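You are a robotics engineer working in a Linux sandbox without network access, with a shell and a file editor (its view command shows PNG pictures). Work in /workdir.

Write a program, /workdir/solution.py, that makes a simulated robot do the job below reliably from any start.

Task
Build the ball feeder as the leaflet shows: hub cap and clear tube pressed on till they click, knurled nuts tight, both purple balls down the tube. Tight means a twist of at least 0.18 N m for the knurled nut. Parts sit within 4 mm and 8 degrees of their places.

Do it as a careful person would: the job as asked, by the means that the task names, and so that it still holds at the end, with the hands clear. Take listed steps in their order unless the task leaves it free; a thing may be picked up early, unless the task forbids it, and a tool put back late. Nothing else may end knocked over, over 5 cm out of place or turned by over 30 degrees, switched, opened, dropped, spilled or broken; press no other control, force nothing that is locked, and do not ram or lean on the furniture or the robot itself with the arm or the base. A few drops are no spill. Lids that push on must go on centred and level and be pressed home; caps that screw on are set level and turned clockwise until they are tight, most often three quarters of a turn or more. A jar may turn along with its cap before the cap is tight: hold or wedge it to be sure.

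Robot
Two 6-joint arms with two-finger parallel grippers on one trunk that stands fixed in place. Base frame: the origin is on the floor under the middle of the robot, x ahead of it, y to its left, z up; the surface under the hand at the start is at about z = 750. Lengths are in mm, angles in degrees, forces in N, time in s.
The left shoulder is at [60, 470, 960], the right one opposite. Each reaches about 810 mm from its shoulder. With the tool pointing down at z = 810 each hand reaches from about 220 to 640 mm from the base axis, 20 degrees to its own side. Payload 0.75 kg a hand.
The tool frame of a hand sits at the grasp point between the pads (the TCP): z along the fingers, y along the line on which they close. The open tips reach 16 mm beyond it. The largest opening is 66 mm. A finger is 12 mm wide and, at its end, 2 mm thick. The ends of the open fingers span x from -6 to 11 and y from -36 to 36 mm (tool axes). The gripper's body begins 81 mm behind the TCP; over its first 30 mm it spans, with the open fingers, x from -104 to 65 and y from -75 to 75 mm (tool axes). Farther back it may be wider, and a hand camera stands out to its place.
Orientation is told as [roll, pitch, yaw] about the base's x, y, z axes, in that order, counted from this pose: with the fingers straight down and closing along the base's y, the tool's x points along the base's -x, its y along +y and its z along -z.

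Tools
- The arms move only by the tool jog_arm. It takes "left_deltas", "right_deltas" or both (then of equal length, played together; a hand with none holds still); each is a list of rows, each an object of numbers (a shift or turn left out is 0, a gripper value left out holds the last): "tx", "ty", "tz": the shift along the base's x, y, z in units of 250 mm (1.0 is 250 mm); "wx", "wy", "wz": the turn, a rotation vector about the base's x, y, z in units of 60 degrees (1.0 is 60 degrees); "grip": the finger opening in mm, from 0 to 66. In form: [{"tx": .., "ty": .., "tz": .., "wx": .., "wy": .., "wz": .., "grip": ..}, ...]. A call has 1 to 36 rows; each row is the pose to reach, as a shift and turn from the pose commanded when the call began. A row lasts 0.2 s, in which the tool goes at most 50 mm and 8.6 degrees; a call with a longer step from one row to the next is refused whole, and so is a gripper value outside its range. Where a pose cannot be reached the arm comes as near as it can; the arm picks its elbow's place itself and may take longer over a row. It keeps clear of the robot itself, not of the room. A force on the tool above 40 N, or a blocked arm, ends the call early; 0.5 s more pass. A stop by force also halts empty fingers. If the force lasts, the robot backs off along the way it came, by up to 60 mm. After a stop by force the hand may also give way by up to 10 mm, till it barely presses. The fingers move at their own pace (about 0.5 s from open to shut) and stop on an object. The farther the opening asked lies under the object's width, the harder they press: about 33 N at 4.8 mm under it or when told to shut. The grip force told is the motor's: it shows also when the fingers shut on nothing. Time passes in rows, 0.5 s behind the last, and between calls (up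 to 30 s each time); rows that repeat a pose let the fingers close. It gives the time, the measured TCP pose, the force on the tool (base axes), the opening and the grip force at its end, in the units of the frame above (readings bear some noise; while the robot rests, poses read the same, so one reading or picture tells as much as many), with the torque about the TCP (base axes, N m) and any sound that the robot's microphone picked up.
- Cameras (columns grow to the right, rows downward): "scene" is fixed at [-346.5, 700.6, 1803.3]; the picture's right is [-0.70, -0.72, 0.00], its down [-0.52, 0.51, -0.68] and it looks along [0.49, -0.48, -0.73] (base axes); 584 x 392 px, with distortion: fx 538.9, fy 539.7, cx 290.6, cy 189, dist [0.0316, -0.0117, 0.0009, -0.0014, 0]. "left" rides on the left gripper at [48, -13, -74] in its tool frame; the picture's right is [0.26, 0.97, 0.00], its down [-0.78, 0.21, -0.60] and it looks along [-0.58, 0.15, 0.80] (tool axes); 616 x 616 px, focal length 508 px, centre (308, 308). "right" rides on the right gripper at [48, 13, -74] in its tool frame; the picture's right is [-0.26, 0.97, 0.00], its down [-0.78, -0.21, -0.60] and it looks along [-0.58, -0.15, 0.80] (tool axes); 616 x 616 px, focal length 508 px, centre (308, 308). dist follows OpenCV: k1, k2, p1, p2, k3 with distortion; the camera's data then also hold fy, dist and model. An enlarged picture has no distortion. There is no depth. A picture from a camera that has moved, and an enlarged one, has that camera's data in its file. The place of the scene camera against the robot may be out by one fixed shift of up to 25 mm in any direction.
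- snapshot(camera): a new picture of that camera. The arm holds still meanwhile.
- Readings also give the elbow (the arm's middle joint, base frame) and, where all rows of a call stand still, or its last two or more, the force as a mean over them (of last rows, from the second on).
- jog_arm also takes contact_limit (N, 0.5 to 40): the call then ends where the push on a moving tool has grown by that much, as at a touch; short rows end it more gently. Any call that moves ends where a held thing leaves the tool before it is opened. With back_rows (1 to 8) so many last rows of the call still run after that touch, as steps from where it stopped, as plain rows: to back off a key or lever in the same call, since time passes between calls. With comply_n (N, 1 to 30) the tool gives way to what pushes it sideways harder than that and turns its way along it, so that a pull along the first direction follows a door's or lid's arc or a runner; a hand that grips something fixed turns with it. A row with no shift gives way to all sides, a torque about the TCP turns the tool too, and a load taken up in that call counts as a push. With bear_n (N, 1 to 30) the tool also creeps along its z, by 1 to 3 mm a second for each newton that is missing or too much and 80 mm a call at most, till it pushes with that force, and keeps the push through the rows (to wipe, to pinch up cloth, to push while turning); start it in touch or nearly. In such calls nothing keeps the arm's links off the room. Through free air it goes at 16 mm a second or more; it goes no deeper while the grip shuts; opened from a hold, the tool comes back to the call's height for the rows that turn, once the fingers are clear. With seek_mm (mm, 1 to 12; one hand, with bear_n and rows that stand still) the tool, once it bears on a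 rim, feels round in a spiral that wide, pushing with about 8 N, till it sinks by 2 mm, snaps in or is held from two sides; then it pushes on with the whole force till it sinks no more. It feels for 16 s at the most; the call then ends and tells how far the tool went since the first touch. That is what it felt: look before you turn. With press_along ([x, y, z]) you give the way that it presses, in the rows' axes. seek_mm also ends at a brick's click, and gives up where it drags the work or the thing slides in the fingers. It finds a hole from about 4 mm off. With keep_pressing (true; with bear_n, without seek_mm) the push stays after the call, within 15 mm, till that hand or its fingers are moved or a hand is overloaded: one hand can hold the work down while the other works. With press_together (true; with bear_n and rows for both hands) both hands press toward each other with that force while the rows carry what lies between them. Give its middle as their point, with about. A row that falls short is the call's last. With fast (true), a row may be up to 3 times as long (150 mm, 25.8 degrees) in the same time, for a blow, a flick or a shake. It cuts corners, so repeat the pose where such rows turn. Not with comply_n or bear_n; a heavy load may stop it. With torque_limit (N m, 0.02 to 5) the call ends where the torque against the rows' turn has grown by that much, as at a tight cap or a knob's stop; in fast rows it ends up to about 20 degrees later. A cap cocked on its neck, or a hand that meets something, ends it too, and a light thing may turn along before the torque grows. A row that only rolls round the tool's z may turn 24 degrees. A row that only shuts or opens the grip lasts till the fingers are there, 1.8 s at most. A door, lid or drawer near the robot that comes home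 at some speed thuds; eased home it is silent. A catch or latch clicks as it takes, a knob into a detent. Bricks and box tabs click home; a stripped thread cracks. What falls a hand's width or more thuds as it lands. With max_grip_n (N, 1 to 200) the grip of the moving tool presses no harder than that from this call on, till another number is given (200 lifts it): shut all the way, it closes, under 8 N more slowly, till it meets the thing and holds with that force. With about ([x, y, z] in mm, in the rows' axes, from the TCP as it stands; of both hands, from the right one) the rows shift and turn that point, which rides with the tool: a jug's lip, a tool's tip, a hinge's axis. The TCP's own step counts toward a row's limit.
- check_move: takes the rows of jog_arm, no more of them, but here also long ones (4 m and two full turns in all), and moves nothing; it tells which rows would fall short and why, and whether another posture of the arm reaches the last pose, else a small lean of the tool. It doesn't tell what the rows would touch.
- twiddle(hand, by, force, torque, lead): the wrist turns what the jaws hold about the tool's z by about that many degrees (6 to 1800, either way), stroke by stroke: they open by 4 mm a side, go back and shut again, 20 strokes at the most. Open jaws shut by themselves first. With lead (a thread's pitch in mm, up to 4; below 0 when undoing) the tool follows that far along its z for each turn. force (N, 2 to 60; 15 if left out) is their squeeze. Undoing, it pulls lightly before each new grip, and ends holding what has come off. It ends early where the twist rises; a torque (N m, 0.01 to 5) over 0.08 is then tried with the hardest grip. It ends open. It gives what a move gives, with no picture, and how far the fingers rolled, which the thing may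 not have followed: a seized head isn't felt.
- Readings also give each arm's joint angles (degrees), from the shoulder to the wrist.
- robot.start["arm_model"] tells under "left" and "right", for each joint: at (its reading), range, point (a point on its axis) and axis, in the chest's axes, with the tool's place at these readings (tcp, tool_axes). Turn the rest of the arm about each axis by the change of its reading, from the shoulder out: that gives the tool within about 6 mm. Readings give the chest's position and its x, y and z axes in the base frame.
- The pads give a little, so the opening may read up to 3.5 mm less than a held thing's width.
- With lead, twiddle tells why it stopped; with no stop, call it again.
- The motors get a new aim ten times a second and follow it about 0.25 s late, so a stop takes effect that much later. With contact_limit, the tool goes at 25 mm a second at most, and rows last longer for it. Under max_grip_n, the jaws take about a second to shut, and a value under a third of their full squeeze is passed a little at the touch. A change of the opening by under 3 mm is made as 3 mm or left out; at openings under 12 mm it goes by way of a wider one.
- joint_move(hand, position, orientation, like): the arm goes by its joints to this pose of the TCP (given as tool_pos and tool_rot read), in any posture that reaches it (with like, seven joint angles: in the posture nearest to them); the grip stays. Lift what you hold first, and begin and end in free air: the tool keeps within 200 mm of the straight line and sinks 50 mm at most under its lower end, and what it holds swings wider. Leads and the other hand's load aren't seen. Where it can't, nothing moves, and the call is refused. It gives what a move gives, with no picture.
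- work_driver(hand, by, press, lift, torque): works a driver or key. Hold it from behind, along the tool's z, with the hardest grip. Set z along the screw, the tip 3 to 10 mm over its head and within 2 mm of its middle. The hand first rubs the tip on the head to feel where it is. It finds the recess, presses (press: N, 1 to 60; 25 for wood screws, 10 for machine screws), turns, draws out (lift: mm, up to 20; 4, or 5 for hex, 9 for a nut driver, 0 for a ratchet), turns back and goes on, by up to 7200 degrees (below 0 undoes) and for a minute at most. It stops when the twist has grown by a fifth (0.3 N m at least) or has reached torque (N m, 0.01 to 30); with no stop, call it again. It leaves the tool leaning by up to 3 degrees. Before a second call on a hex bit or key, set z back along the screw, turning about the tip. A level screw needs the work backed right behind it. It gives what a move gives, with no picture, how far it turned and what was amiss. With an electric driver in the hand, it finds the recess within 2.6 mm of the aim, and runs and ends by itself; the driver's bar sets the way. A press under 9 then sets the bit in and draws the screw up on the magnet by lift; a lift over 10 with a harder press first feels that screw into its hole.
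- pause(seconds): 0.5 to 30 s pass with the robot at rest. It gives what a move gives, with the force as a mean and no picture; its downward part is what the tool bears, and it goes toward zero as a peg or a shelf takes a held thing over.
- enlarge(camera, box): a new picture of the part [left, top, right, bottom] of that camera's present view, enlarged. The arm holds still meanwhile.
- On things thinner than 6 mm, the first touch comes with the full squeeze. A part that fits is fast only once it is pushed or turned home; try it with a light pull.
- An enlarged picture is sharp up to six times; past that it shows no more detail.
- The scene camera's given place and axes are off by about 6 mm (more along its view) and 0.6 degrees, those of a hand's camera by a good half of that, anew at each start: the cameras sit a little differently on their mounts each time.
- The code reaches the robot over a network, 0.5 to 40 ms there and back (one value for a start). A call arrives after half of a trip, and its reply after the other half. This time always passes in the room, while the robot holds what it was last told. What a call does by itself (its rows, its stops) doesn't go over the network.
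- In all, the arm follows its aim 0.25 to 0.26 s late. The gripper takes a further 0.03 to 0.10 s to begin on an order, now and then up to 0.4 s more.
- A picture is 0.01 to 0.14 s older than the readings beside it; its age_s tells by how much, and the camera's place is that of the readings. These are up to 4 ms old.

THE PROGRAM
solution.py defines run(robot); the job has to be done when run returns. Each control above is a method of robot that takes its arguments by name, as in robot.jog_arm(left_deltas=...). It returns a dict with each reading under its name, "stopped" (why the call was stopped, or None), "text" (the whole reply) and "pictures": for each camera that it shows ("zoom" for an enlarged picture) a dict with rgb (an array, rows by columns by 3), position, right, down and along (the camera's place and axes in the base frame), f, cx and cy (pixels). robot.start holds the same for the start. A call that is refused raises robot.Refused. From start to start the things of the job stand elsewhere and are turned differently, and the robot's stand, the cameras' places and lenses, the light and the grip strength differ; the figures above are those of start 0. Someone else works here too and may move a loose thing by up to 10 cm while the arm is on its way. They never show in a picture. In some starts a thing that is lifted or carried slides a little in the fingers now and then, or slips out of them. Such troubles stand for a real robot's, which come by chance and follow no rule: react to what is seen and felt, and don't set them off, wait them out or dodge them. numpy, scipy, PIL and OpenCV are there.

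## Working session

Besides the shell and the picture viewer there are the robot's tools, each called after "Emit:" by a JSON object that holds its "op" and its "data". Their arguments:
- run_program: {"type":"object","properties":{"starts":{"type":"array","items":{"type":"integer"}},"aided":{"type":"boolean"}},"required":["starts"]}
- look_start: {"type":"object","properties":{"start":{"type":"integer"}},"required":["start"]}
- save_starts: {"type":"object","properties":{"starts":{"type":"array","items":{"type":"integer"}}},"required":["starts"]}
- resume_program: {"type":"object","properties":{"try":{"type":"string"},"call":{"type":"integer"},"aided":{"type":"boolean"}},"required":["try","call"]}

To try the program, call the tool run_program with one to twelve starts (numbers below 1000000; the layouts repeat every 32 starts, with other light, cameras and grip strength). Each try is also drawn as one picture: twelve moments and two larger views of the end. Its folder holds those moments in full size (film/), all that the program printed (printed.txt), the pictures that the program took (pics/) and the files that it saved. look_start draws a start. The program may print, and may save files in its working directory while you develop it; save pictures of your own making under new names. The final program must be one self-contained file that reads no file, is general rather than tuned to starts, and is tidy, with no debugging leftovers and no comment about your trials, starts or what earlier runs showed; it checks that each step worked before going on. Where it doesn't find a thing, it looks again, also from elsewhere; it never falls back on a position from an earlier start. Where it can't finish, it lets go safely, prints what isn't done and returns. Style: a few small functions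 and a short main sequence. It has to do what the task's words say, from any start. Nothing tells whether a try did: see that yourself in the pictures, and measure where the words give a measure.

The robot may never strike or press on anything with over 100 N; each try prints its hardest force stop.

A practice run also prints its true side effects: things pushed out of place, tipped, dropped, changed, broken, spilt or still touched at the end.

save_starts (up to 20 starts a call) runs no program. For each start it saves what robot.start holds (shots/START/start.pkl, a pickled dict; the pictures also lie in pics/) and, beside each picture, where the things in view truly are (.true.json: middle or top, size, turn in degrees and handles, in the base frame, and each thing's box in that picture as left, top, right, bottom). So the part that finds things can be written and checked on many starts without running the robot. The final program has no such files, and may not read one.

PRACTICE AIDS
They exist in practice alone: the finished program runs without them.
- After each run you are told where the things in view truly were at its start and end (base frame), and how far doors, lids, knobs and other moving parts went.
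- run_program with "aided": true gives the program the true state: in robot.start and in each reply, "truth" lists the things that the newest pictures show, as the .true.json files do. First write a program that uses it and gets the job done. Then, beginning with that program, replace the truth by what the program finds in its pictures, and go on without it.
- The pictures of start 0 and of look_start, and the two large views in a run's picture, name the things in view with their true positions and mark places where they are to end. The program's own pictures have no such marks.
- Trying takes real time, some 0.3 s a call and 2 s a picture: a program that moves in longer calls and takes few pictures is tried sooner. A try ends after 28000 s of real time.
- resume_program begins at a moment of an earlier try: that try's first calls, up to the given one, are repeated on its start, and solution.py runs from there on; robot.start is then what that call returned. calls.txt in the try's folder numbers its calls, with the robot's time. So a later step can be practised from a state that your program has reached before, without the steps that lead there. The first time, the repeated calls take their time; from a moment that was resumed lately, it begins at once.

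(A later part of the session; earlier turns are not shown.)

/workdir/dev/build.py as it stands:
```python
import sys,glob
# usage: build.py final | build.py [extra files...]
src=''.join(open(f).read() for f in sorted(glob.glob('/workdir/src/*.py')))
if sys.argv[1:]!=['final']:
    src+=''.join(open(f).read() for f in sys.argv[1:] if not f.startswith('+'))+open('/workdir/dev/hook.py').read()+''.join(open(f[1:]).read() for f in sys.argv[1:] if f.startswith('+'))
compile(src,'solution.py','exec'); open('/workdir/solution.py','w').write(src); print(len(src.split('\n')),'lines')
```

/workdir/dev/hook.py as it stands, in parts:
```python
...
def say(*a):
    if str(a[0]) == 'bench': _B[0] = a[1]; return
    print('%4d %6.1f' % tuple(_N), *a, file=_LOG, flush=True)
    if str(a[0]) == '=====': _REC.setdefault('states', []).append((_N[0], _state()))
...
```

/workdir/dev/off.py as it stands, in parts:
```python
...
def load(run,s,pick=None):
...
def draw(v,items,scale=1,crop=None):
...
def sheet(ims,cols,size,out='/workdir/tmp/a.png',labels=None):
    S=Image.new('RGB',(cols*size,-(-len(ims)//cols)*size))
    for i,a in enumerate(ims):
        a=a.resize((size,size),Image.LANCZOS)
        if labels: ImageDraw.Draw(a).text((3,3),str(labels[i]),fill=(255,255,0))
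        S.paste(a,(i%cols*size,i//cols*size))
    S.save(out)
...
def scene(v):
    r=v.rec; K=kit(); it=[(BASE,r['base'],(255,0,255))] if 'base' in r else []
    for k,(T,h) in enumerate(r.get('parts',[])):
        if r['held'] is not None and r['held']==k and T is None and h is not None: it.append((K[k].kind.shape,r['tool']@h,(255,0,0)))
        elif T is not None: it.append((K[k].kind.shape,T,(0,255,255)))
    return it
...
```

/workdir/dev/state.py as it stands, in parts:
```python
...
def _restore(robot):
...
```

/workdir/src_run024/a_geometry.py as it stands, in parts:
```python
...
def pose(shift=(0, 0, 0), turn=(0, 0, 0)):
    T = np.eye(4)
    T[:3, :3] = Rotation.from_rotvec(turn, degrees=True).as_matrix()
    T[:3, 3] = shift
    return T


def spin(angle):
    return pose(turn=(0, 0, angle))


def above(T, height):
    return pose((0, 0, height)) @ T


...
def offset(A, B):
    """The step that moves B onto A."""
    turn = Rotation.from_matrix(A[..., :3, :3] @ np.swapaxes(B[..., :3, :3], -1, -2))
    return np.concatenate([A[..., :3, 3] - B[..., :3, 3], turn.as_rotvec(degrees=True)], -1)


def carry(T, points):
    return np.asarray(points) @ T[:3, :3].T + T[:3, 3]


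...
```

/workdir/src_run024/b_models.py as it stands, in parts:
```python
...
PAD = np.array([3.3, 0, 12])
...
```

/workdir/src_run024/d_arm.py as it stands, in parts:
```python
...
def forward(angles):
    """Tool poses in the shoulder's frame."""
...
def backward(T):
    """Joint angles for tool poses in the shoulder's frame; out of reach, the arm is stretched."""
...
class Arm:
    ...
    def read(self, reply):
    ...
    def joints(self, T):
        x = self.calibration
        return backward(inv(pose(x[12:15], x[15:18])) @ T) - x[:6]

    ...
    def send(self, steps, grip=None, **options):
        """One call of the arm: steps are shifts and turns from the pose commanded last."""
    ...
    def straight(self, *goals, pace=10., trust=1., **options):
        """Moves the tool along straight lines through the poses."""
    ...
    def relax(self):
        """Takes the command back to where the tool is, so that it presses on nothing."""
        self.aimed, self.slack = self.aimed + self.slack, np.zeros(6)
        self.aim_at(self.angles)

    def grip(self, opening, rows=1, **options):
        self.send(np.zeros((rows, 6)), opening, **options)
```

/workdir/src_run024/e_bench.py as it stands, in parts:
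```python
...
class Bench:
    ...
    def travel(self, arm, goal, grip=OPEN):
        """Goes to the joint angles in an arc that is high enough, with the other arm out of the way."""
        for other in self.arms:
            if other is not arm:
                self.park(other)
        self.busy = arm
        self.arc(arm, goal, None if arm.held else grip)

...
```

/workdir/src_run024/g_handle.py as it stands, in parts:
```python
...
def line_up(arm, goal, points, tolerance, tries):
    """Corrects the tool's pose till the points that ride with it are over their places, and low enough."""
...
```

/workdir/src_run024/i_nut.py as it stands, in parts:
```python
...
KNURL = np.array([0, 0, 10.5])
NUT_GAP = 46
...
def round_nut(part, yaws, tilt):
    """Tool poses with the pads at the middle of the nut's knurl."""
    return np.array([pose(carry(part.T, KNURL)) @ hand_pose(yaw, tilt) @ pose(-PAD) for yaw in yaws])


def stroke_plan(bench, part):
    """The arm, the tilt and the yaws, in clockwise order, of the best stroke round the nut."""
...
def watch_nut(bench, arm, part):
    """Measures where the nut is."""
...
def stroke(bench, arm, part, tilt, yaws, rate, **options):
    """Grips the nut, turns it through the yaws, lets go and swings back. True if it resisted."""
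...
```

```bash
cd /workdir; export OMP_NUM_THREADS=1; grep -h -o "heard.*" runs/024_start*/log.txt | sort | uniq -c | sort -rn | head; awk '$1>=360 && $1<=432' runs/024_start2/log.txt | grep -v " look \|line_up\|opened" | cut -c1-200
```

```text
      8 heard: snap
      2 heard: snap | stops so far: 4, the hardest at 43 N
      2 heard: snap | stops so far: 1
 360  692.9    by 28.4 pivot [ 0.02  0.06 -0.  ]
 360  692.9    turned  {'torque_limit': 0.4} [ 1.4  -0.12 -5.05] [-0.7  0.2  9.3] [0.16 0.05 0.22] about nut 0.22
 364  696.3    nut 0.73 [35.94 61.9  84.04] pad off [-2.55 -1.5   1.92]
 367  701.3    gripped 24.9 27.3 [ 1.3 -1.   7. ] [0.13 0.15 0.03] moved [ 0.19 -0.08 -0.11]
 368  706.8    by 29.4 pivot [ 0.02  0.05 -0.  ]
 368  706.8    turned  {'torque_limit': 0.19} [ 1.63 -0.98 -4.54] [ 1.6 -1.3 10. ] [0.19 0.11 0.1 ] about nut 0.10
 372  710.2    nut 0.70 [36.07 61.92 83.78] pad off [-0.51 -1.64  4.21]
 374  713.2    gripped 24.4 27.3 [ 5.7 -4.3  0.1] [0.09 0.08 0.01] moved [-0.1  0.1  0.1]
 375  715.1     jog_arm {'bear_n': 8, 'press_along': [-0.16270651591998417, -0.0002558299120018989, -0.9866744773369969], 'about': [-3.6605315994914736, -0.5424542889115864, -12.962586322008226], 'com
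 375  715.1    by 2.8 pivot [0.02 0.04 0.  ]
 375  715.1    turned RESISTED {'comply_n': 2, 'torque_limit': 0.15} [ 0.15  0.06 -0.53] [-0.9  2.4 -0.4] [-0.1  -0.09 -0.09] about nut -0.08
 379  718.3    nut 0.72 [35.94 61.95 84.12] pad off [ 0.76  1.47 13.08]
 382  726.0    gripped 24.4 27.2 [-3.7  2.6  2.3] [-0.21 -0.1  -0.02] moved [ 0.11  0.44 -0.79]
 383  730.9    by 29.4 pivot [0.01 0.07 0.  ]
 383  730.9    turned  {'torque_limit': 0.4} [ 0.86  0.18 -3.9 ] [-3.6  2.5  7.6] [ 0.1  -0.02  0.12] about nut 0.12
 387  734.3    nut 0.73 [35.97 62.02 84.21] pad off [-1.07 -1.11  0.46]
 389  736.9    gripped 24.9 26.9 [ 1.4 -2.2  0.5] [-0.13 -0.14 -0.02] moved [ 0.44 -0.24 -0.42]
 390  742.0    by 29.1 pivot [0.   0.04 0.  ]
 390  742.0    turned  {'torque_limit': 0.4} [ 2.08 -1.57 -4.19] [ 0.   1.1 10. ] [0.14 0.11 0.08] about nut 0.08
 394  745.4    nut 0.72 [35.95 62.07 84.33] pad off [ 0.6  -2.23 10.72]
 396  748.6    gripped 24.9 27.2 [0.5 1.2 6.8] [ 0.15  0.06 -0.03] moved [-0.    0.24 -0.3 ]
 397  755.7    by 28.9 pivot [0.01 0.07 0.  ]
 397  755.7    turned  {'torque_limit': 0.19} [ 1.92 -0.26 -0.56] [ 3.  -2.1 10.4] [0.04 0.18 0.13] about nut 0.13
 401  759.1    nut 0.72 [36.16 61.99 84.37] pad off [-1.3   0.22  5.35]
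 404  764.3    gripped 24.4 27.0 [-0.3 -0.7  3.9] [-0.03  0.05 -0.02] moved [-0.1   0.13 -0.2 ]
 405  766.4     jog_arm {'bear_n': 8, 'press_along': [-0.16618023470047463, -0.002948571210946247, -0.9860909874462443], 'about': [-2.8241372435395986, -0.4978070725330669, -11.543596799715244], 'comp
 405  766.4    by 7.0 pivot [ 0.04  0.03 -0.  ]
 405  766.4    turned RESISTED {'comply_n': 2, 'torque_limit': 0.15} [-1.28  0.31 -1.29] [-1.9  1.2 -2.4] [-0.09  0.02 -0.08] about nut -0.08
 409  769.8    nut 0.72 [36.2  62.09 84.12] pad off [0.4  1.32 7.69]
 411  772.6    gripped 24.4 27.4 [ 2.  -3.8  0.9] [0.12 0.16 0.02] moved [ 0.11  0.58 -0.02]
 412  777.9    by 29.7 pivot [ 0.01  0.04 -0.  ]
 412  777.9    turned  {'torque_limit': 0.4} [ 1.19 -0.01 -4.76] [ 1.  -0.7 10.4] [ 0.16  0.1  -0.01] about nut -0.01
 416  781.3    nut 0.73 [36.24 62.31 84.31] pad off [ 1.23 -1.83  7.69]
 418  784.5    gripped 24.4 27.2 [ 1.6 -0.4  6.8] [0.11 0.04 0.  ] moved [ 0.08  0.05 -0.49]
 419  789.0    by 28.7 pivot [0.02 0.06 0.  ]
 419  789.0    turned  {'torque_limit': 0.4} [ 0.5  -0.18 -2.62] [-2.4  2.4  9.4] [0.06 0.08 0.16] about nut 0.16
 423  792.5    nut 0.72 [36.41 62.16 84.36] pad off [-4.11  2.07  0.7 ]
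 427  801.2    gripped 24.9 26.9 [0.1 0.5 5.4] [-0.03  0.08  0.04] moved [ 0.09  0.38 -0.51]
 428  802.5     jog_arm {'bear_n': 8, 'press_along': [-0.17563134595096894, -0.009508463928628643, -0.9844100870232735], 'about': [-3.719406348937979, -0.500660952181005, -12.593581886134997], 'torque
 428  802.5    by 1.8 pivot [ 0.02  0.06 -0.  ]
 428  802.5    turned RESISTED {'torque_limit': 0.19} [ 0.13  0.39 -0.62] [ 2.7 -1.8  2.3] [ 0.06  0.14 -0.14] about nut -0.15
```

```bash
cd /workdir; export OMP_NUM_THREADS=1; sed -n 225,250p runs/024_start14/log.txt | cut -c1-200; sed -n 372,400p runs/024_start14/log.txt | grep -v " look "| cut -c1-200; python3 - <<'E'
exec(open('/workdir/dev/off.py').read())
rec,V=load(24,14,lambda k,r:r['n'] in range(231,247) or r['n'] in range(343,353))
print([v.rec['n'] for v in V])
sheet([draw(v,scene(v)) for v in V[:8]],4,380,labels=[v.rec['n'] for v in V[:8]])
for n,name,kw,r in rec['calls']:
    if 238<=n<=246 and name=='jog_arm': print(n,r['left_tool_pos'],r['left_tool_rot'],r['left_contact_force'],r['left_finger_gap'],r['left_elbow'],[(t['centre'],t['tilt']) for t in r.get('truth',[]) if t['name']=='hub cap'])
E
```

```text
 231  471.7 ===== cap
 233  475.3    look [-0.17 -0.06 -0.11 -0.03 -0.07 -0.01]
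 235  478.4    look [ 0.01  0.18  0.44 -0.14  0.12 -0.04]
 235  478.4 search cap 0.74 [-164.1  347.1    2.4] 90 |
 235  478.4 plan cap cost 11.3 [('left', [0.0, 0.0, 8.0], 'tilts', [40, 55], array([ 0.,  0., 87.]))]
 237  493.3    look [ 0.65  0.61 -0.5   0.01 -0.07  0.01]
 237  493.3    track 0.83 [ 0.26  0.24 -0.11 -0.    0.   -1.29]
 239  495.0    look [-0.28  0.28 -0.02 -0.    0.01  0.03]
 239  495.0    track 0.89 [ 0.01 -0.25 -0.25  0.03 -0.   -0.23]
 241  498.1    line_up 3.96 [-2.35 -3.19 -2.47] [ 0.27  0.39 -0.29]
 242  500.4    line_up 3.51 [ 3.23  1.36 -2.39] [ 0.45 -0.53  0.29]
 243  502.6    line_up 2.31 [-2.29  0.3  -2.09] [0.18 0.29 0.16]
 244  504.9     jog_arm {} | stops so far: 1, the hardest at 43 N | stopped in row 9 (left hand): the force on the tool passed its limit at 43 N (the readings are from after the stop); the commanded p
 244  504.9 TROUBLE the left arm: stopped in row 9 (left hand): the force on the tool passed its limit at 43 N (the readings are from after the stop); the commanded pose is now the measured one
 245  506.4     pause {'seconds': 1} | stops so far: 1, the hardest at 43 N
 246  508.1     jog_arm {} | stops so far: 1, the hardest at 43 N
 247  509.0     jog_arm {} | stops so far: 1, the hardest at 43 N
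 248  511.6     jog_arm {} | stops so far: 1, the hardest at 43 N
 249  513.1     pause {'seconds': 1} | stops so far: 1, the hardest at 43 N
 250  514.3     jog_arm {} | stops so far: 1, the hardest at 43 N
 251  517.7     jog_arm {} | stops so far: 1, the hardest at 43 N
 252  517.7    look [ 0.24 -0.53  0.14  0.07  0.08  0.04]
 253  520.4     jog_arm {} | stops so far: 1, the hardest at 43 N
 254  520.4    look [ 0.46  0.35 -0.11  0.01  0.01 -0.02]
 254  520.4    base [-0.11  0.1   0.  ] at [ 0.27  0.05 -0.03] met 0.93
 254  520.4 ===== cap
 343  702.1 ===== cap
 344  705.9     jog_arm {} | stops so far: 4, the hardest at 43 N
 346  709.0     jog_arm {} | stops so far: 4, the hardest at 43 N
 347  709.0 search cap 0.85 [-165.3  346.9    1.8] 90 |
 347  709.0 plan cap cost 15.6 [('left', [0.0, 0.0, 8.0], 'tilts', [22, 80], array([ 0.,  0., 87.]))]
 348  723.4     jog_arm {} | stops so far: 4, the hardest at 43 N
 349  723.4    track 0.88 [-0.3   0.92  0.01  0.18 -0.01 -0.08]
 350  725.1     jog_arm {} | stops so far: 4, the hardest at 43 N
 351  725.1    track 0.92 [ 0.07 -0.03 -0.13  0.28 -0.05 -0.27]
 352  726.7     jog_arm {} | stops so far: 4, the hardest at 43 N
 353  728.2     jog_arm {} | stops so far: 4, the hardest at 43 N
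 353  728.2    line_up 0.63 [ 0.63  0.09 -1.66] [ 0.1   0.09 -0.02]
 354  730.6     jog_arm {} | stops so far: 4, the hardest at 43 N
 354  730.6    line_up 1.86 [ 1.81  0.42 -1.49] [ 0.18 -0.21  0.33]
 355  732.9     jog_arm {} | stops so far: 4, the hardest at 43 N
 355  732.9    line_up 0.59 [-0.26  0.53 -1.4 ] [ 0.2  -0.12  0.01]
 356  734.0     jog_arm {} | stops so far: 4, the hardest at 43 N
 356  734.0    closed 16.6 33.3 moved [ 0.02 -0.66  1.17  0.09 -0.14  0.05]
 357  736.0     jog_arm {} | stops so far: 4, the hardest at 43 N
 358  741.2     jog_arm {} | stops so far: 4, the hardest at 43 N
 359  741.2    hold 0.76 [-0.45 -0.05 -0.36  0.   -0.    0.  ] gap 16.6
 359  741.2    other 0.75
 360  742.5     jog_arm {} | stops so far: 4, the hardest at 43 N
[231, 233, 235, 237, 239, 343, 345, 347, 349, 351]
238 [235.7, 385.9, 791.6] [-25.1, -31.3, -86.5] [1.7, 0.7, 1.9] 65.5 [209.2, 479.0, 1227.0] [([227.0, 364.0, 759.0], 93)]
240 [231.1, 375.5, 779.7] [-24.7, -31.3, -87.4] [1.1, -0.6, 1.9] 28.4 [220.0, 471.8, 1221.0] [([227.0, 364.0, 759.0], 93)]
241 [227.6, 371.2, 770.9] [-24.5, -31.9, -87.0] [1.6, 9.7, 22.1] 27.4 [228.9, 471.0, 1214.9] [([227.0, 364.0, 759.0], 93)]
242 [222.2, 366.8, 770.8] [-25.6, -32.0, -87.0] [-5.1, 6.6, 29.1] 26.3 [230.0, 467.0, 1214.0] [([227.0, 364.0, 759.0], 93)]
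243 [227.6, 367.7, 770.5] [-24.6, -31.8, -87.4] [-4.7, 8.5, 35.3] 25.9 [229.0, 468.0, 1215.0] [([227.0, 364.0, 759.0], 93)]
244 [226.9, 367.9, 771.2] [-24.6, -31.9, -87.1] [-0.9, 1.9, 7.8] 28.1 [228.1, 468.9, 1214.8] [([227.0, 364.0, 759.0], 93)]
246 [227.3, 368.1, 770.9] [-24.4, -31.8, -87.2] [0.3, 0.5, 1.5] 24.8 [228.1, 468.9, 1214.8] [([227.0, 364.0, 759.0], 93)]
```

View /workdir/tmp/a.png

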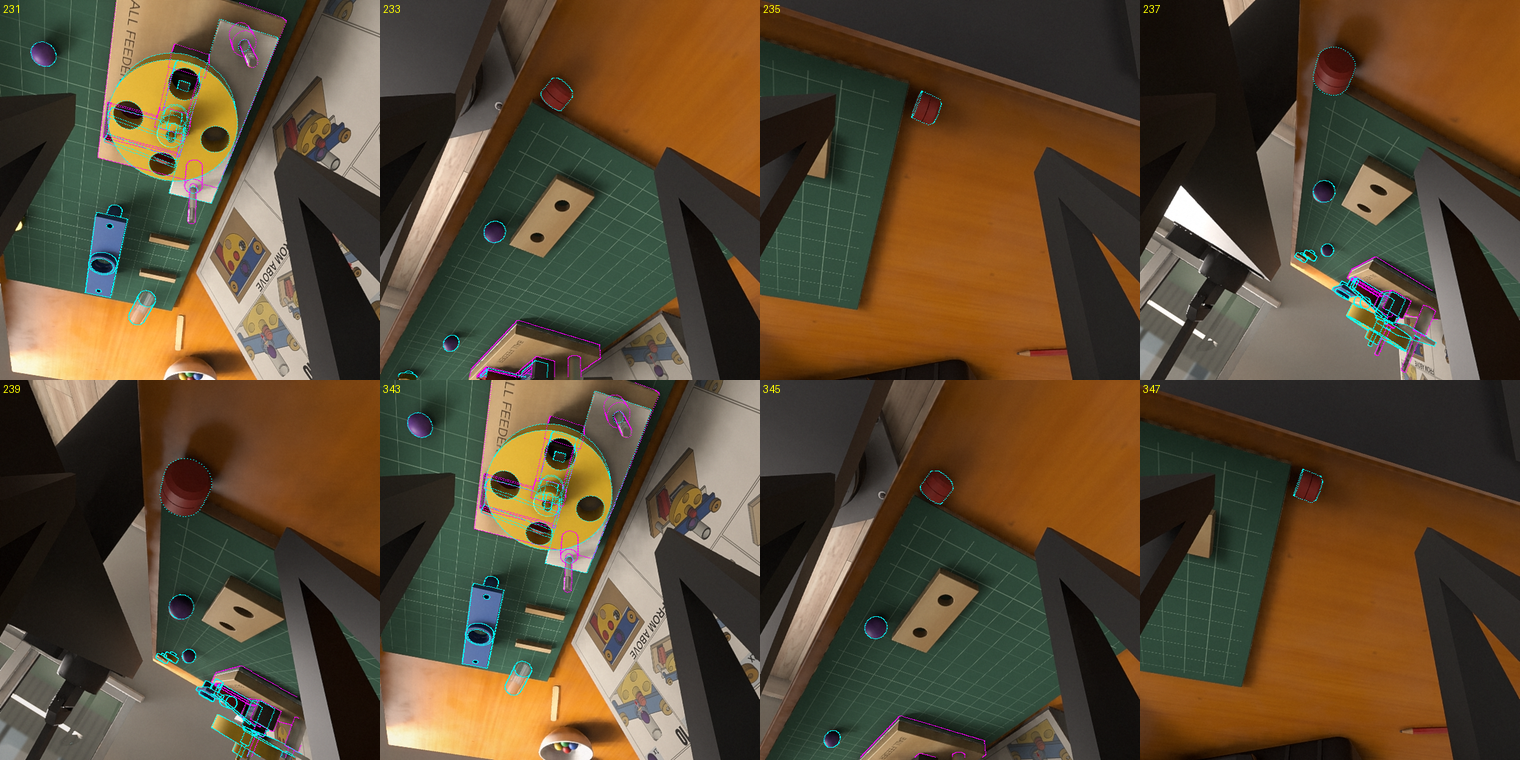

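```bash
cd /workdir; export OMP_NUM_THREADS=1; sed -n 105,127p runs/024_start6/log.txt | grep -v " look \|other"| cut -c1-200; python3 - <<'E'
import pickle
rec=pickle.load(open('/workdir/runs/024_start6/rec.pkl','rb'))
for n,name,kw,r in rec['calls']:
    if 148<=n<=172 and name!='snapshot': print(n,name[:3],r['right_tool_pos'],r['right_tool_rot'],r['right_contact_force'],r['right_ft_torque'],r['right_finger_gap'],[(t['centre'],t['tilt'],t['yaw']) for t in r.get('truth',[]) if t['name'] in('shelf plate','feeder base')])
E
grep -v " look \|stops so far\|other" runs/024_start6/log.txt | awk '$1>=160 && $1<=266' | cut -c1-170
```

```text
 122  238.9 ===== shelf
 126  244.4 search shelf 0.92 [  34.9 -219.9    8.7] 0 |
 126  244.4 plan shelf cost 6.0 [('right', [54.0, 0.0, -0.5], 'tilts', [30, 30], array([32.,  0., 51.]))]
 128  251.2    track 0.74 [ 0.26  0.15 -0.13  0.36 -0.09 -0.16]
 130  252.9    track 0.85 [ 0.03  0.04 -0.1   0.26 -0.12 -0.05]
 132  255.8    line_up 3.50 [-3.4  -0.81 -2.79] [-0.22  0.61  0.12]
 133  258.8    line_up 2.19 [ 2.1  -0.62  0.  ] [-0.12 -0.08  0.02]
 134  262.1    line_up 3.67 [-3.65 -0.36 -2.73] [ 0.08  0.61 -0.08]
 136  266.6    closed 39.2 32.8 moved [ 0.11  1.61  0.06 -0.36  0.4   0.26]
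 139  271.7    hold 0.63 [ 0.58  0.15  0.35 -0.15 -2.95  0.25] gap 39.2
 139  271.7    base [-0.22  0.58 -0.02] at [-0.01  0.63 -0.01] met 0.86
 141  273.5    hold 0.65 [ 0.63  0.19  0.32 -0.14 -2.77  0.25] gap 39.2
 141  273.5    base [ 0.25 -0.08  0.02] at [0.24 0.54 0.01] met 0.80
 142  275.9    line_up 2.54 [ 1.26 -2.18 -2.21] [-0.37  0.15  0.04]
 143  279.2    line_up 3.38 [ 2.61 -1.26  0.59] [-0.17 -0.1  -0.42]
148 jog [571.0, -103.5, 859.4] [0.9, 32.5, -90.1] [1.3, 1.3, 1.0] [0.03, 0.05, 0.03] 39.2 [([573.0, -41.0, 857.0], 2, -91.0), ([540.0, -40.0, 807.0], 0, -90.0)]
149 jog [570.9, -103.5, 856.5] [0.9, 32.7, -90.3] [1.2, 0.4, 1.5] [0.11, 0.08, 0.06] 39.2 [([573.0, -41.0, 855.0], 3, -91.0), ([540.0, -40.0, 807.0], 0, -90.0)]
150 jog [570.9, -102.8, 840.6] [1.5, 33.0, -89.6] [1.1, 0.9, 3.3] [0.12, 0.02, 0.12] 39.2 [([572.0, -41.0, 847.0], 10, -91.0), ([540.0, -40.0, 807.0], 0, -90.0)]
151 jog [571.5, -102.9, 825.1] [1.1, 33.2, -90.0] [-4.8, -4.0, 8.6] [0.13, 0.03, 0.06] 39.2 [([573.0, -43.0, 839.0], 18, -91.0), ([540.0, -40.0, 807.0], 0, -90.0)]
152 jog [571.0, -103.3, 824.9] [1.0, 33.2, -89.8] [-0.9, 1.2, -2.4] [-0.09, -0.04, -0.08] 39.2 [([572.0, -43.0, 839.0], 18, -90.0), ([540.0, -40.0, 807.0], 0, -90.0)]
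153 jog [565.9, -100.0, 858.6] [-2.0, 30.9, -90.6] [11.2, 7.1, -11.5] [-0.12, -0.04, -0.06] 39.2 [([566.0, -38.0, 863.0], 10, -90.0), ([538.0, -41.0, 824.0], 12, -92.0)]
154 jog [568.5, -104.8, 851.1] [-2.1, 30.8, -91.7] [-1.0, 0.1, -4.6] [-0.06, -0.05, -0.04] 39.2 [([570.0, -43.0, 856.0], 10, -91.0), ([540.0, -44.0, 819.0], 9, -93.0)]
155 pau [568.5, -105.8, 850.3] [-2.1, 30.7, -91.7] [0.4, -0.1, -4.8] [-0.03, -0.03, -0.01] 39.2 [([570.0, -44.0, 855.0], 9, -91.0), ([541.0, -45.0, 818.0], 9, -94.0)]
156 jog [568.7, -106.3, 849.9] [-2.2, 30.6, -91.8] [-0.8, -1.0, -5.1] [-0.04, -0.03, -0.05] 39.2 [([570.0, -45.0, 855.0], 9, -91.0), ([541.0, -45.0, 817.0], 8, -94.0)]
157 pau [569.0, -107.0, 849.3] [-2.3, 30.6, -91.9] [0.4, -1.3, -4.3] [-0.05, -0.02, -0.06] 39.2 [([571.0, -45.0, 854.0], 9, -91.0), ([541.0, -46.0, 816.0], 8, -94.0)]
158 jog [574.2, -114.7, 848.9] [-2.3, 30.7, -92.6] [4.1, -1.0, 0.7] [-0.05, 0.09, 0.07] 39.2 [([576.0, -53.0, 854.0], 9, -92.0), ([544.0, -51.0, 807.0], 0, -92.0)]
159 jog [565.8, -97.3, 926.3] [-2.2, 31.0, -91.2] [-0.3, -1.1, -1.3] [0.05, -0.04, -0.04] 39.2 [([566.0, -36.0, 931.0], 10, -90.0), ([544.0, -51.0, 807.0], 0, -92.0)]
160 jog [443.9, -414.7, 1058.0] [1.0, 2.3, 8.2] [3.5, -0.4, 0.8] [0.05, -0.07, -0.01] 39.2 [([387.0, -422.0, 1033.0], 19, 7.0)]
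161 jog [443.5, -414.9, 1058.2] [1.0, 2.4, 8.2] [4.1, 1.8, 0.0] [0.05, -0.07, -0.01] 39.2 [([386.0, -422.0, 1033.0], 19, 7.0), ([544.0, -51.0, 807.0], 0, -92.0)]
163 jog [443.1, -415.2, 1058.3] [1.0, 2.4, 8.2] [3.9, -0.3, 0.3] [0.02, -0.06, -0.03] 39.2 [([386.0, -423.0, 1033.0], 19, 7.0), ([544.0, -51.0, 807.0], 0, -92.0)]
165 jog [442.7, -415.3, 1058.6] [1.0, 2.4, 8.2] [2.5, 0.3, -0.2] [0.01, -0.07, -0.05] 39.2 [([386.0, -423.0, 1033.0], 19, 7.0)]
166 jog [402.9, -138.9, 799.5] [0.3, 31.7, 101.1] [-3.7, -4.1, 0.1] [0.12, 0.01, 0.0] 39.2 [([414.0, -203.0, 805.0], 10, 100.0), ([544.0, -51.0, 807.0], 0, -92.0)]
168 jog [408.2, -137.5, 775.5] [-0.9, 24.9, 99.4] [4.0, 4.2, -2.3] [-0.08, 0.03, -0.01] 39.2 [([419.0, -202.0, 773.0], 3, 99.0), ([544.0, -51.0, 807.0], 0, -92.0)]
169 jog [410.1, -136.8, 772.2] [-0.9, 24.8, 99.8] [-6.3, -6.2, 19.1] [-0.08, 0.16, -0.02] 39.2 [([421.0, -201.0, 770.0], 3, 99.0), ([544.0, -51.0, 807.0], 0, -92.0)]
170 jog [410.3, -136.6, 772.5] [-0.9, 24.8, 99.9] [-2.4, -1.9, -0.5] [0.06, -0.06, 0.02] 39.2 [([421.0, -201.0, 770.0], 3, 100.0), ([544.0, -51.0, 807.0], 0, -92.0)]
171 jog [410.3, -136.6, 772.7] [-0.8, 24.8, 99.9] [-1.4, -1.4, -0.1] [0.1, -0.07, 0.08] 61.2 [([421.0, -201.0, 759.0], 0, 100.0), ([544.0, -51.0, 807.0], 0, -92.0)]
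172 jog [409.1, -115.3, 838.0] [-0.9, 24.9, 99.7] [0.7, 1.2, -2.1] [0.03, -0.08, 0.02] 61.2 [([421.0, -201.0, 759.0], 0, 100.0), ([544.0, -51.0, 807.0], 0, -92.0)]
 164  324.3    base [ 0.59 -0.35 -0.23] at [ 0.84  0.2  -0.22] met 0.32
 164  324.3    base [  3.99 -11.77  -1.71] at [  4.24 -11.23  -1.7 ] met 0.75
 167  331.8    hold 0.67 [ 1.36  0.16  0.42  0.05  5.58 -0.06] gap 39.2
 168  333.5    lower [-0.18 -1.41 11.26] led 0.0 [ 4.   4.2 -2.3]
 169  335.4    lower [ 1.72 -0.72  7.95] led 9.9 [-6.3 -6.2 19.1]
 172  340.2 ===== shelf
 176  347.0 search shelf 0.91 [-119.  -161.2    0.8] 0 |
 176  347.0 plan shelf cost 10.1 [('right', [54.0, 0.0, 7.3], 'tilts', [30, 30], array([ 36., -12.,  51.]))]
 178  350.5    track 0.75 [ 0.02 -0.41 -0.13 -0.27  0.05 -0.04]
 180  352.2    track 0.85 [-0.01  0.28 -0.17 -0.17  0.09 -0.05]
 182  355.2    line_up 1.67 [1.64 0.34 0.28] [-0.1   0.07 -0.16]
 183  358.5    line_up 5.12 [-4.1  -3.07 -4.27] [-0.88  0.48 -0.06]
 184  361.2    line_up 4.41 [1.53 4.14 0.33] [ 0.68 -0.42  0.49]
 186  365.7    closed 39.2 33.3 moved [-0.42 -0.26 -0.    0.05 -0.2  -0.08]
 189  375.2    hold 0.71 [-0.14 -0.   -0.19 -0.15 -1.34  0.22] gap 39.2
 189  375.2    base [-0.1   0.74  0.05] at [  4.14 -10.49  -1.64] met 0.87
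 191  377.1    hold 0.71 [-0.17 -0.01 -0.14 -0.15 -1.33  0.22] gap 39.2
 191  377.1    base [ 0.06 -0.1   0.12] at [  4.19 -10.59  -1.52] met 0.87
 192  378.9    line_up 1.16 [ 0.76 -0.34 -2.45] [-0.25  0.01 -0.28]
 193  382.0    line_up 1.26 [-0.89  0.59  1.08] [-0.15  0.09  0.18]
 194  385.7    line_up 2.04 [1.21 1.53 2.38] [ 0.04 -0.08 -0.12]
 195  389.0    line_up 1.84 [-0.82  1.36  1.11] [0.05 0.   0.33]
 196  392.4    line_up 1.62 [-1.04 -1.22 -3.63] [-0.24  0.1  -0.03]
 197  396.1    lower [-0.75 -0.13  6.96] led 0.0 [-1.6 -0.6  0.6]
 198  397.4    lower [-0.73  0.29  0.76] led 2.8 [ 0.2 -0.3  1.8]
 198  397.4    lower [-0.73  0.29 44.76] led 2.8 [ 0.2 -0.3  1.8]
 199  399.1    lower [-1.08 -0.63 24.88] led 2.9 [0.8 0.9 1.3]
 200  400.8    lower [-0.95 -0.67  4.5 ] led 2.5 [1.  0.5 0.8]
 201  401.9    lower [-0.73 -0.54  0.2 ] led 4.7 [-0.7 -1.9  4.7]
 201  401.9    left 0.2 [-0.7 -1.9  4.7]
 208  414.7    base [ 0.11 -0.5  -0.27] at [  4.3  -11.09  -1.79] met 0.71
 208  414.7    review 0.82 met 0.96 [-0.3  -0.57  0.43  0.03 -0.56 -0.37] [-0.33 -0.58  0.44  0.03 -0.07 -0.38]
 208  414.7 ===== wheel
 213  423.7 search wheel 0.88 [ -1.  223.2   0.6] 0 |
 213  423.7 plan wheel cost 3.2 [('left', [0.0, 0.0, 25.5], 'tilts', [45, 45], array([  5., -11.,  57.]))]
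 215  430.7    track 0.56 [ 0.09  0.23 -0.3  -0.    0.17  0.23]
 217  432.4    track 0.57 [-0.01 -0.15  0.01  0.04  0.    0.14]
 219  435.6    line_up 0.70 [ 0.04 -0.7  -0.41] [-0.16  0.07 -0.15]
 220  436.8    closed 17.6 33.1 moved [-0.29  0.09  0.73 -0.03 -0.12 -0.19]
 223  443.5    hold 0.63 [ 0.01  0.1   1.63 -0.08  0.85  0.14] gap 17.6
 225  445.4    hold 0.57 [-0.04  0.07  1.04  0.01 -0.19  0.  ] gap 17.6
 226  447.7    line_up 0.92 [-0.77 -0.47 -4.76] [0.41 0.61 0.02]
 227  449.6    line_up 1.70 [ 1.16 -1.12  1.27] [-0.12 -0.13  0.14]
 228  452.9    line_up 1.62 [-1.55 -0.26 -0.19] [-0.29  0.07  0.06]
 229  456.9    line_up 2.26 [ 0.89 -1.97  4.82] [-0.27 -0.48 -0.27]
 230  461.2    line_up 0.42 [ 0.17 -0.11 -0.88] [0.06 0.1  0.3 ]
 230  461.2    lower [-0.21  0.18  8.86] led 0.0 [-1.6  2.9  0.1]
 231  462.5    lower [ 1.19  0.93 -0.48] led 1.5 [ 1.7 -1.6  0.8]
 231  462.5    lower [ 1.19  0.93 32.52] led 1.5 [ 1.7 -1.6  0.8]
 232  464.2    lower [ 0.76 -0.09 15.24] led 4.2 [ 0.3 -1.2  2. ]
 233  465.8    lower [ 4.29 -1.47 13.97] led 20.2 [-2.3  2.6 11.3]
 233  465.8    RIM [ 5.38 -2.4  14.27 -1.37 -1.72 -0.37] (0, 0)
 237  470.7    hold 0.39 [ 0.28  0.09 -0.31 -0.04  0.19  0.07] gap 17.6
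 237  470.7    SLID 0.57 [ 0.16  0.18  2.27 -0.3   8.29  0.4 ]
 238  472.8    line_up 2.10 [-0.06 -2.09  2.48] [-0.46  0.16  0.04]
 239  476.1    line_up 1.00 [ 0.78 -0.26 -1.14] [0.23 0.17 0.24]
 240  480.1    line_up 0.38 [-0.15  0.34 -2.19] [0.04 0.07 0.02]
 241  484.0    line_up 1.39 [1.31 0.35 0.78] [-0.03 -0.12  0.04]
 242  488.1    line_up 1.71 [ 1.55 -0.5   2.84] [-0.29 -0.23  0.1 ]
 243  492.2    lower [-0.59 -1.61 10.24] led 0.0 [ 0.1 -0.3  0.8]
 244  493.5    lower [ 0.66 -0.92 -1.81] led 0.2 [ 0.9 -1.   1.1]
 244  493.5    lower [ 0.66 -0.92 31.19] led 0.2 [ 0.9 -1.   1.1]
 245  495.2    lower [ 1.16 -1.1  14.32] led 3.3 [-0.9  0.3  2.6]
 246  496.8    lower [ 5.76 -1.25 12.85] led 18.2 [-1.8  2.8 10.5]
 246  496.8    RIM [ 6.66 -2.17 13.2  -1.36 -1.43 -0.25] (0, 0)
 250  501.7    hold 0.40 [-0.04 -0.06 -0.02 -0.    1.1  -0.02] gap 17.6
 250  501.7    SLID 0.57 [ 0.2  -0.04 -0.78 -0.01  5.1   0.06]
 251  504.6    line_up 0.49 [-0.43  0.08 -2.82] [0.15 0.28 0.07]
 252  508.5    line_up 1.07 [ 0.93 -0.11  0.45] [-0.23  0.21  0.17]
 253  512.6    line_up 1.87 [1.36 1.01 0.26] [-0.05 -0.07  0.26]
 254  516.8    line_up 1.27 [ 0.03  1.27 -1.23] [ 0.18  0.17 -0.06]
 255  520.7    line_up 0.91 [ 0.87 -0.26 -0.16] [-0.05  0.04 -0.  ]
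 256  524.8    lower [-0.01 -0.67  7.19] led 0.0 [0.  0.1 2.1]
 257  526.1    lower [ 0.36 -0.8  -0.86] led 1.1 [ 0.4 -0.7 -0.2]
 257  526.1    lower [ 0.36 -0.8  32.14] led 1.1 [ 0.4 -0.7 -0.2]
 258  527.8    lower [-0.21  0.38 12.98] led 2.0 [ 0.5 -1.   2.5]
 259  529.3    lower [ 0.    0.28 -0.25] led 3.7 [-1.6  0.1  4.6]
 259  529.3    left -0.2 [-1.6  0.1  4.6]
 266  538.7    base [ 0.13 -0.05  0.07] at [  4.43 -11.15  -1.72] met 0.70
 266  538.7    base [ 2.53 -0.04  0.03] at [  6.83 -11.13  -1.76] met 0.54
 266  538.7    base [ 2.49 -0.06  0.02] at [  6.8  -11.15  -1.77] met 0.53
 266  538.7    base [ 2.49 -0.06  0.02] at [  6.8  -11.15  -1.77] met 0.53
 266  538.7    base [ 2.49 -0.06  0.02] at [  6.8  -11.15  -1.77] met 0.53
 266  538.7    review 0.83 met 0.70 [-0.74  0.5   0.06  0.11  0.28 -4.65] [-0.72  0.47  0.03  0.06  0.11 -0.09]
 266  538.7 ===== cap
```

```bash
cd /workdir; cat dev/mkres.py; cat dev/x_nut.py | cut -c1-220; ls runs | grep "^01[5-7]\|^022"; grep -v " look " runs/017_start0/log.txt | tail -42 | cut -c1-170
```

```text
# usage: mkres.py run start call  -> writes dev/state.py which gives _restore(robot)
import sys,pickle,base64,zlib
run,s,n=map(int,sys.argv[1:4]); rec=pickle.load(open('/workdir/runs/%03d_start%d/rec.pkl'%(run,s),'rb'))
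st=[x for k,x in rec['states'] if k==n][-1]
open('/workdir/dev/state.py','w').write('''
import base64 as _b64, zlib as _zl
def _restore(robot):
    S = _pk.loads(_zl.decompress(_b64.b64decode(%r))); _N[0] = %d
    b = Bench.__new__(Bench); b.robot, b.parts, b.base, b.arms = robot, kit(), S['base'], []
    for p, v in zip(b.parts, S['parts']):
        if isinstance(v, dict): p.__dict__.update(v)
        else: p.T, p.hold, p.mounted = v
    for d in S['arms']:
        a = Arm.__new__(Arm); a.__dict__.update(d); a.robot = robot; a.reply = dict(text=''); a.held = None if d['held'] is None else b.parts[d['held']]; b.arms.append(a)
    b.__dict__.update(S.get('more', {})); b.busy = b.arms[S.get('busy', 0)]; say('bench', b)
    return b
'''%(base64.b64encode(zlib.compress(st)),n))

def _truth(bench, arm):
    arm.picture(); say('   truth', [(t['name'][:6], t['centre'], t['yaw'], t['tilt']) for t in _REC['calls'][-1][3].get('truth', []) if any(k in t['name'] for k in ('nut', 'base', 'tube', 'purple'))])
def _seek(bench, arm, part, aside):
    way = hover(bench, arm, part)
    def tool(h, a=(0,0,0)): return pose(a) @ above(bench.seat(part) @ way, h) @ inv(part.hold)
    arm.straight(tool(part.entry + 13), pace=7); check_hold(arm, bench.look(arm))
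    arm.straight(tool(part.entry + 6, aside), pace=5); line_up(arm, tool(part.entry + 4, aside), carry(part.hold, [(0,0,0)]), .6, 4); arm.aimed = arm.angles
    say('   before seek', offset(arm.tool() @ part.hold, bench.seat(part) @ way)[:3])
    down = forward(arm.joints(above(arm.tool(), -5)))[:3, 3] - forward(arm.angles)[:3, 3]
    try: arm.send(np.zeros((3, 6)), bear_n=8, seek_mm=4, press_along=unit(down).tolist())
    except Trouble as t: say('trouble', t)
    say('   after seek', offset(arm.tool() @ part.hold, bench.seat(part) @ way)[:3], arm.force, arm.clicked)
    arm.aimed = arm.angles
    for _ in range(4):
        if arm.force[2] < 2: break
        arm.push(arm.tool()[:3, 3], arm.force * (.5, .5, 1)); arm.aimed = arm.angles; say('   unload', arm.force)
    say('   after unload', offset(arm.tool() @ part.hold, bench.seat(part) @ way)[:3], arm.force)
    _truth(bench, arm)
    if not arm.clicked: arm.straight(above(arm.tool(), 35))
def _run(robot):
    global stroke_plan
    bench = _restore(robot); P = bench.parts
    for a in bench.arms: a.clicked = False
    for p in P: p.leads = []
    for part in P[7:]:
        say('=====', part.name)
        arm = fetch(bench, part); arm.clicked = False
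        if part.name != 'ball':
            _seek(bench, arm, part, (2, -1.5, 0))
        if not arm.clicked: insert(bench, arm, part)
        say('=====', 'inserted')
        if part.name == 'tube': say('   clicked', press(arm, bench.seat(part)[:3, 3]))
        let_go(bench, arm); review(bench, arm, part); _truth(bench, arm)
        if part.name == 'nut':
            say('=====', 'tighten')
            _sp = stroke_plan
            def stroke_plan(bench, part):
                a = bench.arms[1]; x, y = part.T[:2, 3] - a.calibration[12:14]; yaw = int(np.degrees(np.arctan2(y, x)) / 10) * 10
                yaws = np.arange(yaw + 50, yaw - 51, -10); say('strain', a.strain(a.joints(round_nut(part, yaws, 30))))
                return a, 30, yaws
            try: arm = tighten(bench, part)
            except Trouble as t: say('TROUBLE', t); arm = bench.arms[1]; arm.grip(NUT_GAP); arm.straight(above(arm.tool(), 40))
            _truth(bench, arm)
            a, tilt, yaws = stroke_plan(bench, part); start = round_nut(part, yaws, tilt)[0]; a.straight(above(start, 8), start, pace=6)
            for k in range(2): stroke(bench, a, part, tilt, yaws[:5], pace=2); _truth(bench, a)
            a.straight(above(a.tool(), 40))
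            review(bench, arm, part); _truth(bench, arm)
015_start0
016_start0
017_start0
022_start6
 546  861.1    truth [('tube b', [419.0, 26.0, 830.0], -108.0, 0), ('purple', [252.0, 109.0, 766.0], -154.0, 1), ('purple', [226.0, 319.0, 766.0], -16.0, 1), ('knurle', [
 546  861.1 ===== ball
 550  867.7 search ball 0.90 [-163.5  258.9   -0.3] 1 |
 550  867.7 plan ball cost 2.6 [('left', 0, 'tilts', [5, 5], array([ 29., -34., 135.]))]
 552  869.8    track 0.86 [-0.11  0.21  0.08  0.   -0.01 -0.05]
 554  871.5    track 0.92 [-0.13 -0.06  0.22 -0.01  0.03  0.13]
 556  874.5    line_up 0.62 [ 0.51 -0.35 -0.78] [-0.29  0.22 -0.18]
 557  875.6    closed 17.2 33.3 moved [ 0.45  0.21  0.52 -0.11  0.1   0.1 ]
 560  884.1    hold 0.82 [-0.1   0.04 -0.64  0.   -0.04 -0.  ] gap 17.2
 560  884.1    base [-0.1  -0.08  0.01] at [ -1.51 -24.04 -17.66] met 0.80
 562  886.1    hold 0.82 [-0.21  0.06 -0.56 -0.   -0.03 -0.  ] gap 17.2
 563  887.6    line_up 0.88 [-0.03  0.88 -5.  ] [ 0.18  0.04 -0.04]
 564  888.3    line_up 0.67 [ 0.16  0.65 -1.01] [0.09 0.07 0.06]
 565  889.0    line_up 0.51 [ 0.5   0.04 -0.61] [ 0.06 -0.03  0.06]
 565  889.0    lower [-0.49 -0.01  4.61] led 0.0 [ 3.7 -5.7 -0.3]
 566  890.5    lower [-0.71  0.89 -2.58] led -0.6 [ 3.2 -4.1  1.1]
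 566  890.5    left -2.6 [ 3.2 -4.1  1.1]
 566  890.5 ===== inserted
 573  903.4    base [ 0.23 -0.03  0.  ] at [ -1.28 -24.07 -17.65] met 0.79
 573  903.4    review 0.00 met 0.23 [-0.54  0.41  0.8  -0.08  0.04 -0.05]
 574  903.4    truth [('tube b', [419.0, 26.0, 830.0], -108.0, 0), ('purple', [252.0, 109.0, 766.0], -154.0, 1), ('purple', [419.0, 26.0, 822.0], 146.0, 13), ('knurle', [
 574  903.4 ===== ball
 578  909.0 search ball 0.93 [-138.    48.9    0.2] 1 |
 578  909.0 plan ball cost 2.2 [('left', 0, 'tilts', [5, 5], array([ 29., -34., 135.]))]
 580  915.5    track 0.87 [ 0.25  0.06  0.07  0.   -0.    0.12]
 582  917.2    track 0.93 [ 0.06  0.14  0.18 -0.   -0.01 -0.19]
 584  920.2    line_up 0.43 [ 0.43 -0.06 -0.06] [ 0.14 -0.06  0.08]
 585  921.3    closed 17.2 33.3 moved [ 0.39  0.4   0.05 -0.09  0.   -0.1 ]
 588  926.2    hold 0.81 [-0.05  0.01  0.1   0.   -0.05  0.  ] gap 17.2
 588  926.2    base [-0.23  0.11  0.05] at [ -1.52 -23.96 -17.61] met 0.82
 590  927.9    hold 0.83 [ 0.   -0.03  0.02  0.    0.   -0.  ] gap 17.2
 591  929.2    line_up 0.21 [-0.21 -0.03 -2.5 ] [-0.04  0.33  0.19]
 592  929.9    line_up 0.79 [-0.56  0.56 -2.28] [0.21 0.46 0.22]
 593  930.7    line_up 0.32 [-0.23  0.23 -1.98] [ 0.18  0.37 -0.08]
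 593  930.7    lower [ 0.09 -0.17  5.95] led 0.0 [ 2.  -1.4 -1.1]
 594  932.2    lower [-0.73  0.13 -2.05] led -0.1 [ 2.9 -3.8  0.7]
 594  932.2    left -2.1 [ 2.9 -3.8  0.7]
 594  932.2 ===== inserted
 601  945.1    base [ 0.08 -0.13 -0.13] at [ -1.44 -24.09 -17.74] met 0.78
 601  945.1    review 0.00 met 0.25 [-0.53  0.17  0.17 -0.07  0.12 -0.05]
 602  945.1    truth [('tube b', [419.0, 26.0, 830.0], -108.0, 0), ('purple', [419.0, 27.0, 841.0], -168.0, 45), ('purple', [419.0, 25.0, 822.0], 146.0, 17), ('knurle', [
 602  945.1 cpu 25.102106985000002
```

```bash
cd /workdir; export OMP_NUM_THREADS=1; cat > dev/x_nut2.py <<'E'

def _ang():
    tot, last, b0, b = 0, None, None, 0
    for n, name, kw, r in _REC['calls']:
        T = r.get('truth', [])
        for t in T:
            if t['name'] == 'feeder base': b0 = t['yaw'] if b0 is None else b0; b = t['yaw'] - b0
        N = [t for t in T if t['name'] == 'knurled nut' and t['centre'][2] > 840]
        if not N: continue
        t = max(N, key=lambda t: t['centre'][1])
        if last is not None: tot += (last - t['yaw'] + 90) % 360 - 90
        last = t['yaw']
    return tot + b, b
def _probe(bench, arm, part, tilt, yaws, step, count, **options):
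    watch_nut(bench, arm, part)
    start = round_nut(part, yaws[:1], tilt)[0]
    arm.straight(start, pace=5); line_up(arm, start, [PAD], 1.8, 2)
    middle = carry(inv(arm.tool()) @ part.T, KNURL) * (1, 0, 1)
    arm.grip(0); t0 = arm.tool(); out = ['start %d t%.2f' % (_ang()[0], arm.torque[2])]
    for k in range(count):
        tool = arm.tool(arm.aimed); axis = pose(carry(tool, middle))
        poses = forward(arm.joints(np.array([axis @ spin(-a) @ inv(axis) @ tool for a in np.linspace(0, step, 4)])))
        arm.send(offset(poses[1:], poses[0]), **options); arm.aimed = backward(poses[-1])
        out.append('%.0f>%d t%.2f f%.0f z%.1f' % (offset(t0, arm.tool())[5], _ang()[0], arm.torque[2], arm.force[2], (arm.tool() - t0)[2, 3]))
    say('PROBE', step, 'base', _ang()[1], ' | '.join(out))
    arm.relax(); arm.grip(NUT_GAP); arm.straight(above(arm.tool(), 9)); arm.straight(above(start, 9))
def _run(robot):
    bench = _restore(robot); part = bench.parts[6]
    arm, tilt, yaws = stroke_plan(bench, part)
    bench.travel(arm, arm.joints(round_nut(part, yaws, tilt)[0] @ pose((0, 0, -35))), NUT_GAP)
    watch_nut(bench, arm, part)
    arm.straight(above(round_nut(part, yaws, tilt)[0], 9))
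    while _ang()[0] < 1980:
        stroke(bench, arm, part, tilt, yaws, 8, comply_n=2, torque_limit=.3)
    stroke(bench, arm, part, tilt, yaws[:max(2, int((2130 - _ang()[0]) / 10) + 1)], 8, comply_n=2, torque_limit=.3)
    say('=====', 'near', _ang())
    for _ in range(3): _probe(bench, arm, part, tilt, yaws[4:], 5, 12)
    for _ in range(4):
        stroke(bench, arm, part, tilt, yaws[:4], 2, torque_limit=.4); say('BEAR', _ang())
    _probe(bench, arm, part, tilt, yaws[4:], 5, 8)
    for _ in range(2): _probe(bench, arm, part, tilt, yaws[12:], -6, 14)
E
python3 dev/mkres.py 24 2 254; python3 dev/build.py +dev/state.py +dev/x_nut2.py
```

```text
2080 lines
```

Emit:
{"op": "resume_program", "data": {"try": "024_start2", "call": 254, "aided": true}}

```text
start 2: the program ran to its end; ended at 885 s after 247 calls; force stops 0; side effects: none; picture: runs/025_start2/film.png
truly, at the start (base frame, mm): servo middle [424.0, 223.0, 795.0], turned 153.0 degrees; ball chute middle [321.0, 216.0, 771.0], turned 81.0 degrees; shelf plate middle [475.0, -160.0, 767.0], turned -90.0 degrees; pocket wheel middle [431.0, 377.0, 772.0], turned 58.0 degrees; tube bridge middle [359.0, -279.0, 771.0], turned -81.0 degrees; purple ball middle [344.0, 2.0, 766.0], turned -166.0 degrees; knurled nut middle [320.0, 101.0, 764.0], turned 124.0 degrees; knurled nut middle [293.0, -166.0, 764.0], turned 144.0 degrees; hub cap middle [318.0, -108.0, 764.0], turned -128.0 degrees; clear tube middle [408.0, -126.0, 770.0], turned 3.0 degrees; green work board middle [390.0, 60.0, 757.0], turned -90.0 degrees; feeder base middle [440.0, 60.0, 807.0], turned -90.0 degrees; ball feeder leaflet middle [622.0, 30.0, 883.0], turned -90.0 degrees; craft stick middle [545.0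, -350.0, 751.0], turned -78.0 degrees; ball dish middle [595.0, -450.0, 768.0], turned -90.0 degrees; blue ball middle [608.0, -445.0, 769.0], turned 90.0 degrees
truly, at the end (base frame, mm): servo middle [442.0, 71.0, 813.0], turned -89.0 degrees; ball chute middle [421.0, 24.0, 789.0], turned -89.0 degrees; shelf plate middle [474.0, 61.0, 810.0], turned -89.0 degrees; pocket wheel middle [442.0, 61.0, 829.0], turned -90.0 degrees; tube bridge middle [474.0, 61.0, 830.0], turned 90.0 degrees; purple ball middle [286.0, 328.0, 766.0], turned -26.0 degrees; purple ball middle [345.0, 1.0, 766.0], turned -166.0 degrees; knurled nut middle [473.0, 123.0, 848.0], turned -114.0 degrees; knurled nut middle [294.0, -167.0, 764.0], turned 144.0 degrees; hub cap middle [442.0, 61.0, 851.0], turned -85.0 degrees; clear tube middle [412.0, -127.0, 770.0], turned 3.0 degrees; feeder base middle [442.0, 61.0, 807.0], turned -89.0 degrees; green work board middle [391.0, 59.0, 757.0], turned -90.0 degrees; ball feeder leaflet middle [622.0, 30.0, 883.0], turned -90.0 degrees; yellow ball middle [582.0, -455.0, 769.0], turned -90.0 degrees; green ball middle [590.0, -437.0, 769.0], turned 90.0 degrees
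truly, parts that move: ctrl key slides from 0 (shut) to 2 (open) mm: -0 at the start, -0 to -0 on the way, -0 at the end; fn key slides from 0 (shut) to 2 (open) mm: -0 at the start, -0 to -0 on the way, -0 at the end; alt key slides from 0 (shut) to 2 (open) mm: -0 at the start, -0 to -0 on the way, -0 at the end; left shift key slides from 0 (shut) to 2 (open) mm: -0 at the start, -0 to -0 on the way, -0 at the end; Z key slides from 0 (shut) to 2 (open) mm: -0 at the start, -0 to -0 on the way, -0 at the end; space key slides from 0 (shut) to 2 (open) mm: -0 at the start, -0 to -0 on the way, -0 at the end; carrying handle turns from 0 (shut) to 90 (open) degrees: 0 at the start, 0 to 0 on the way, 0 at the end
```

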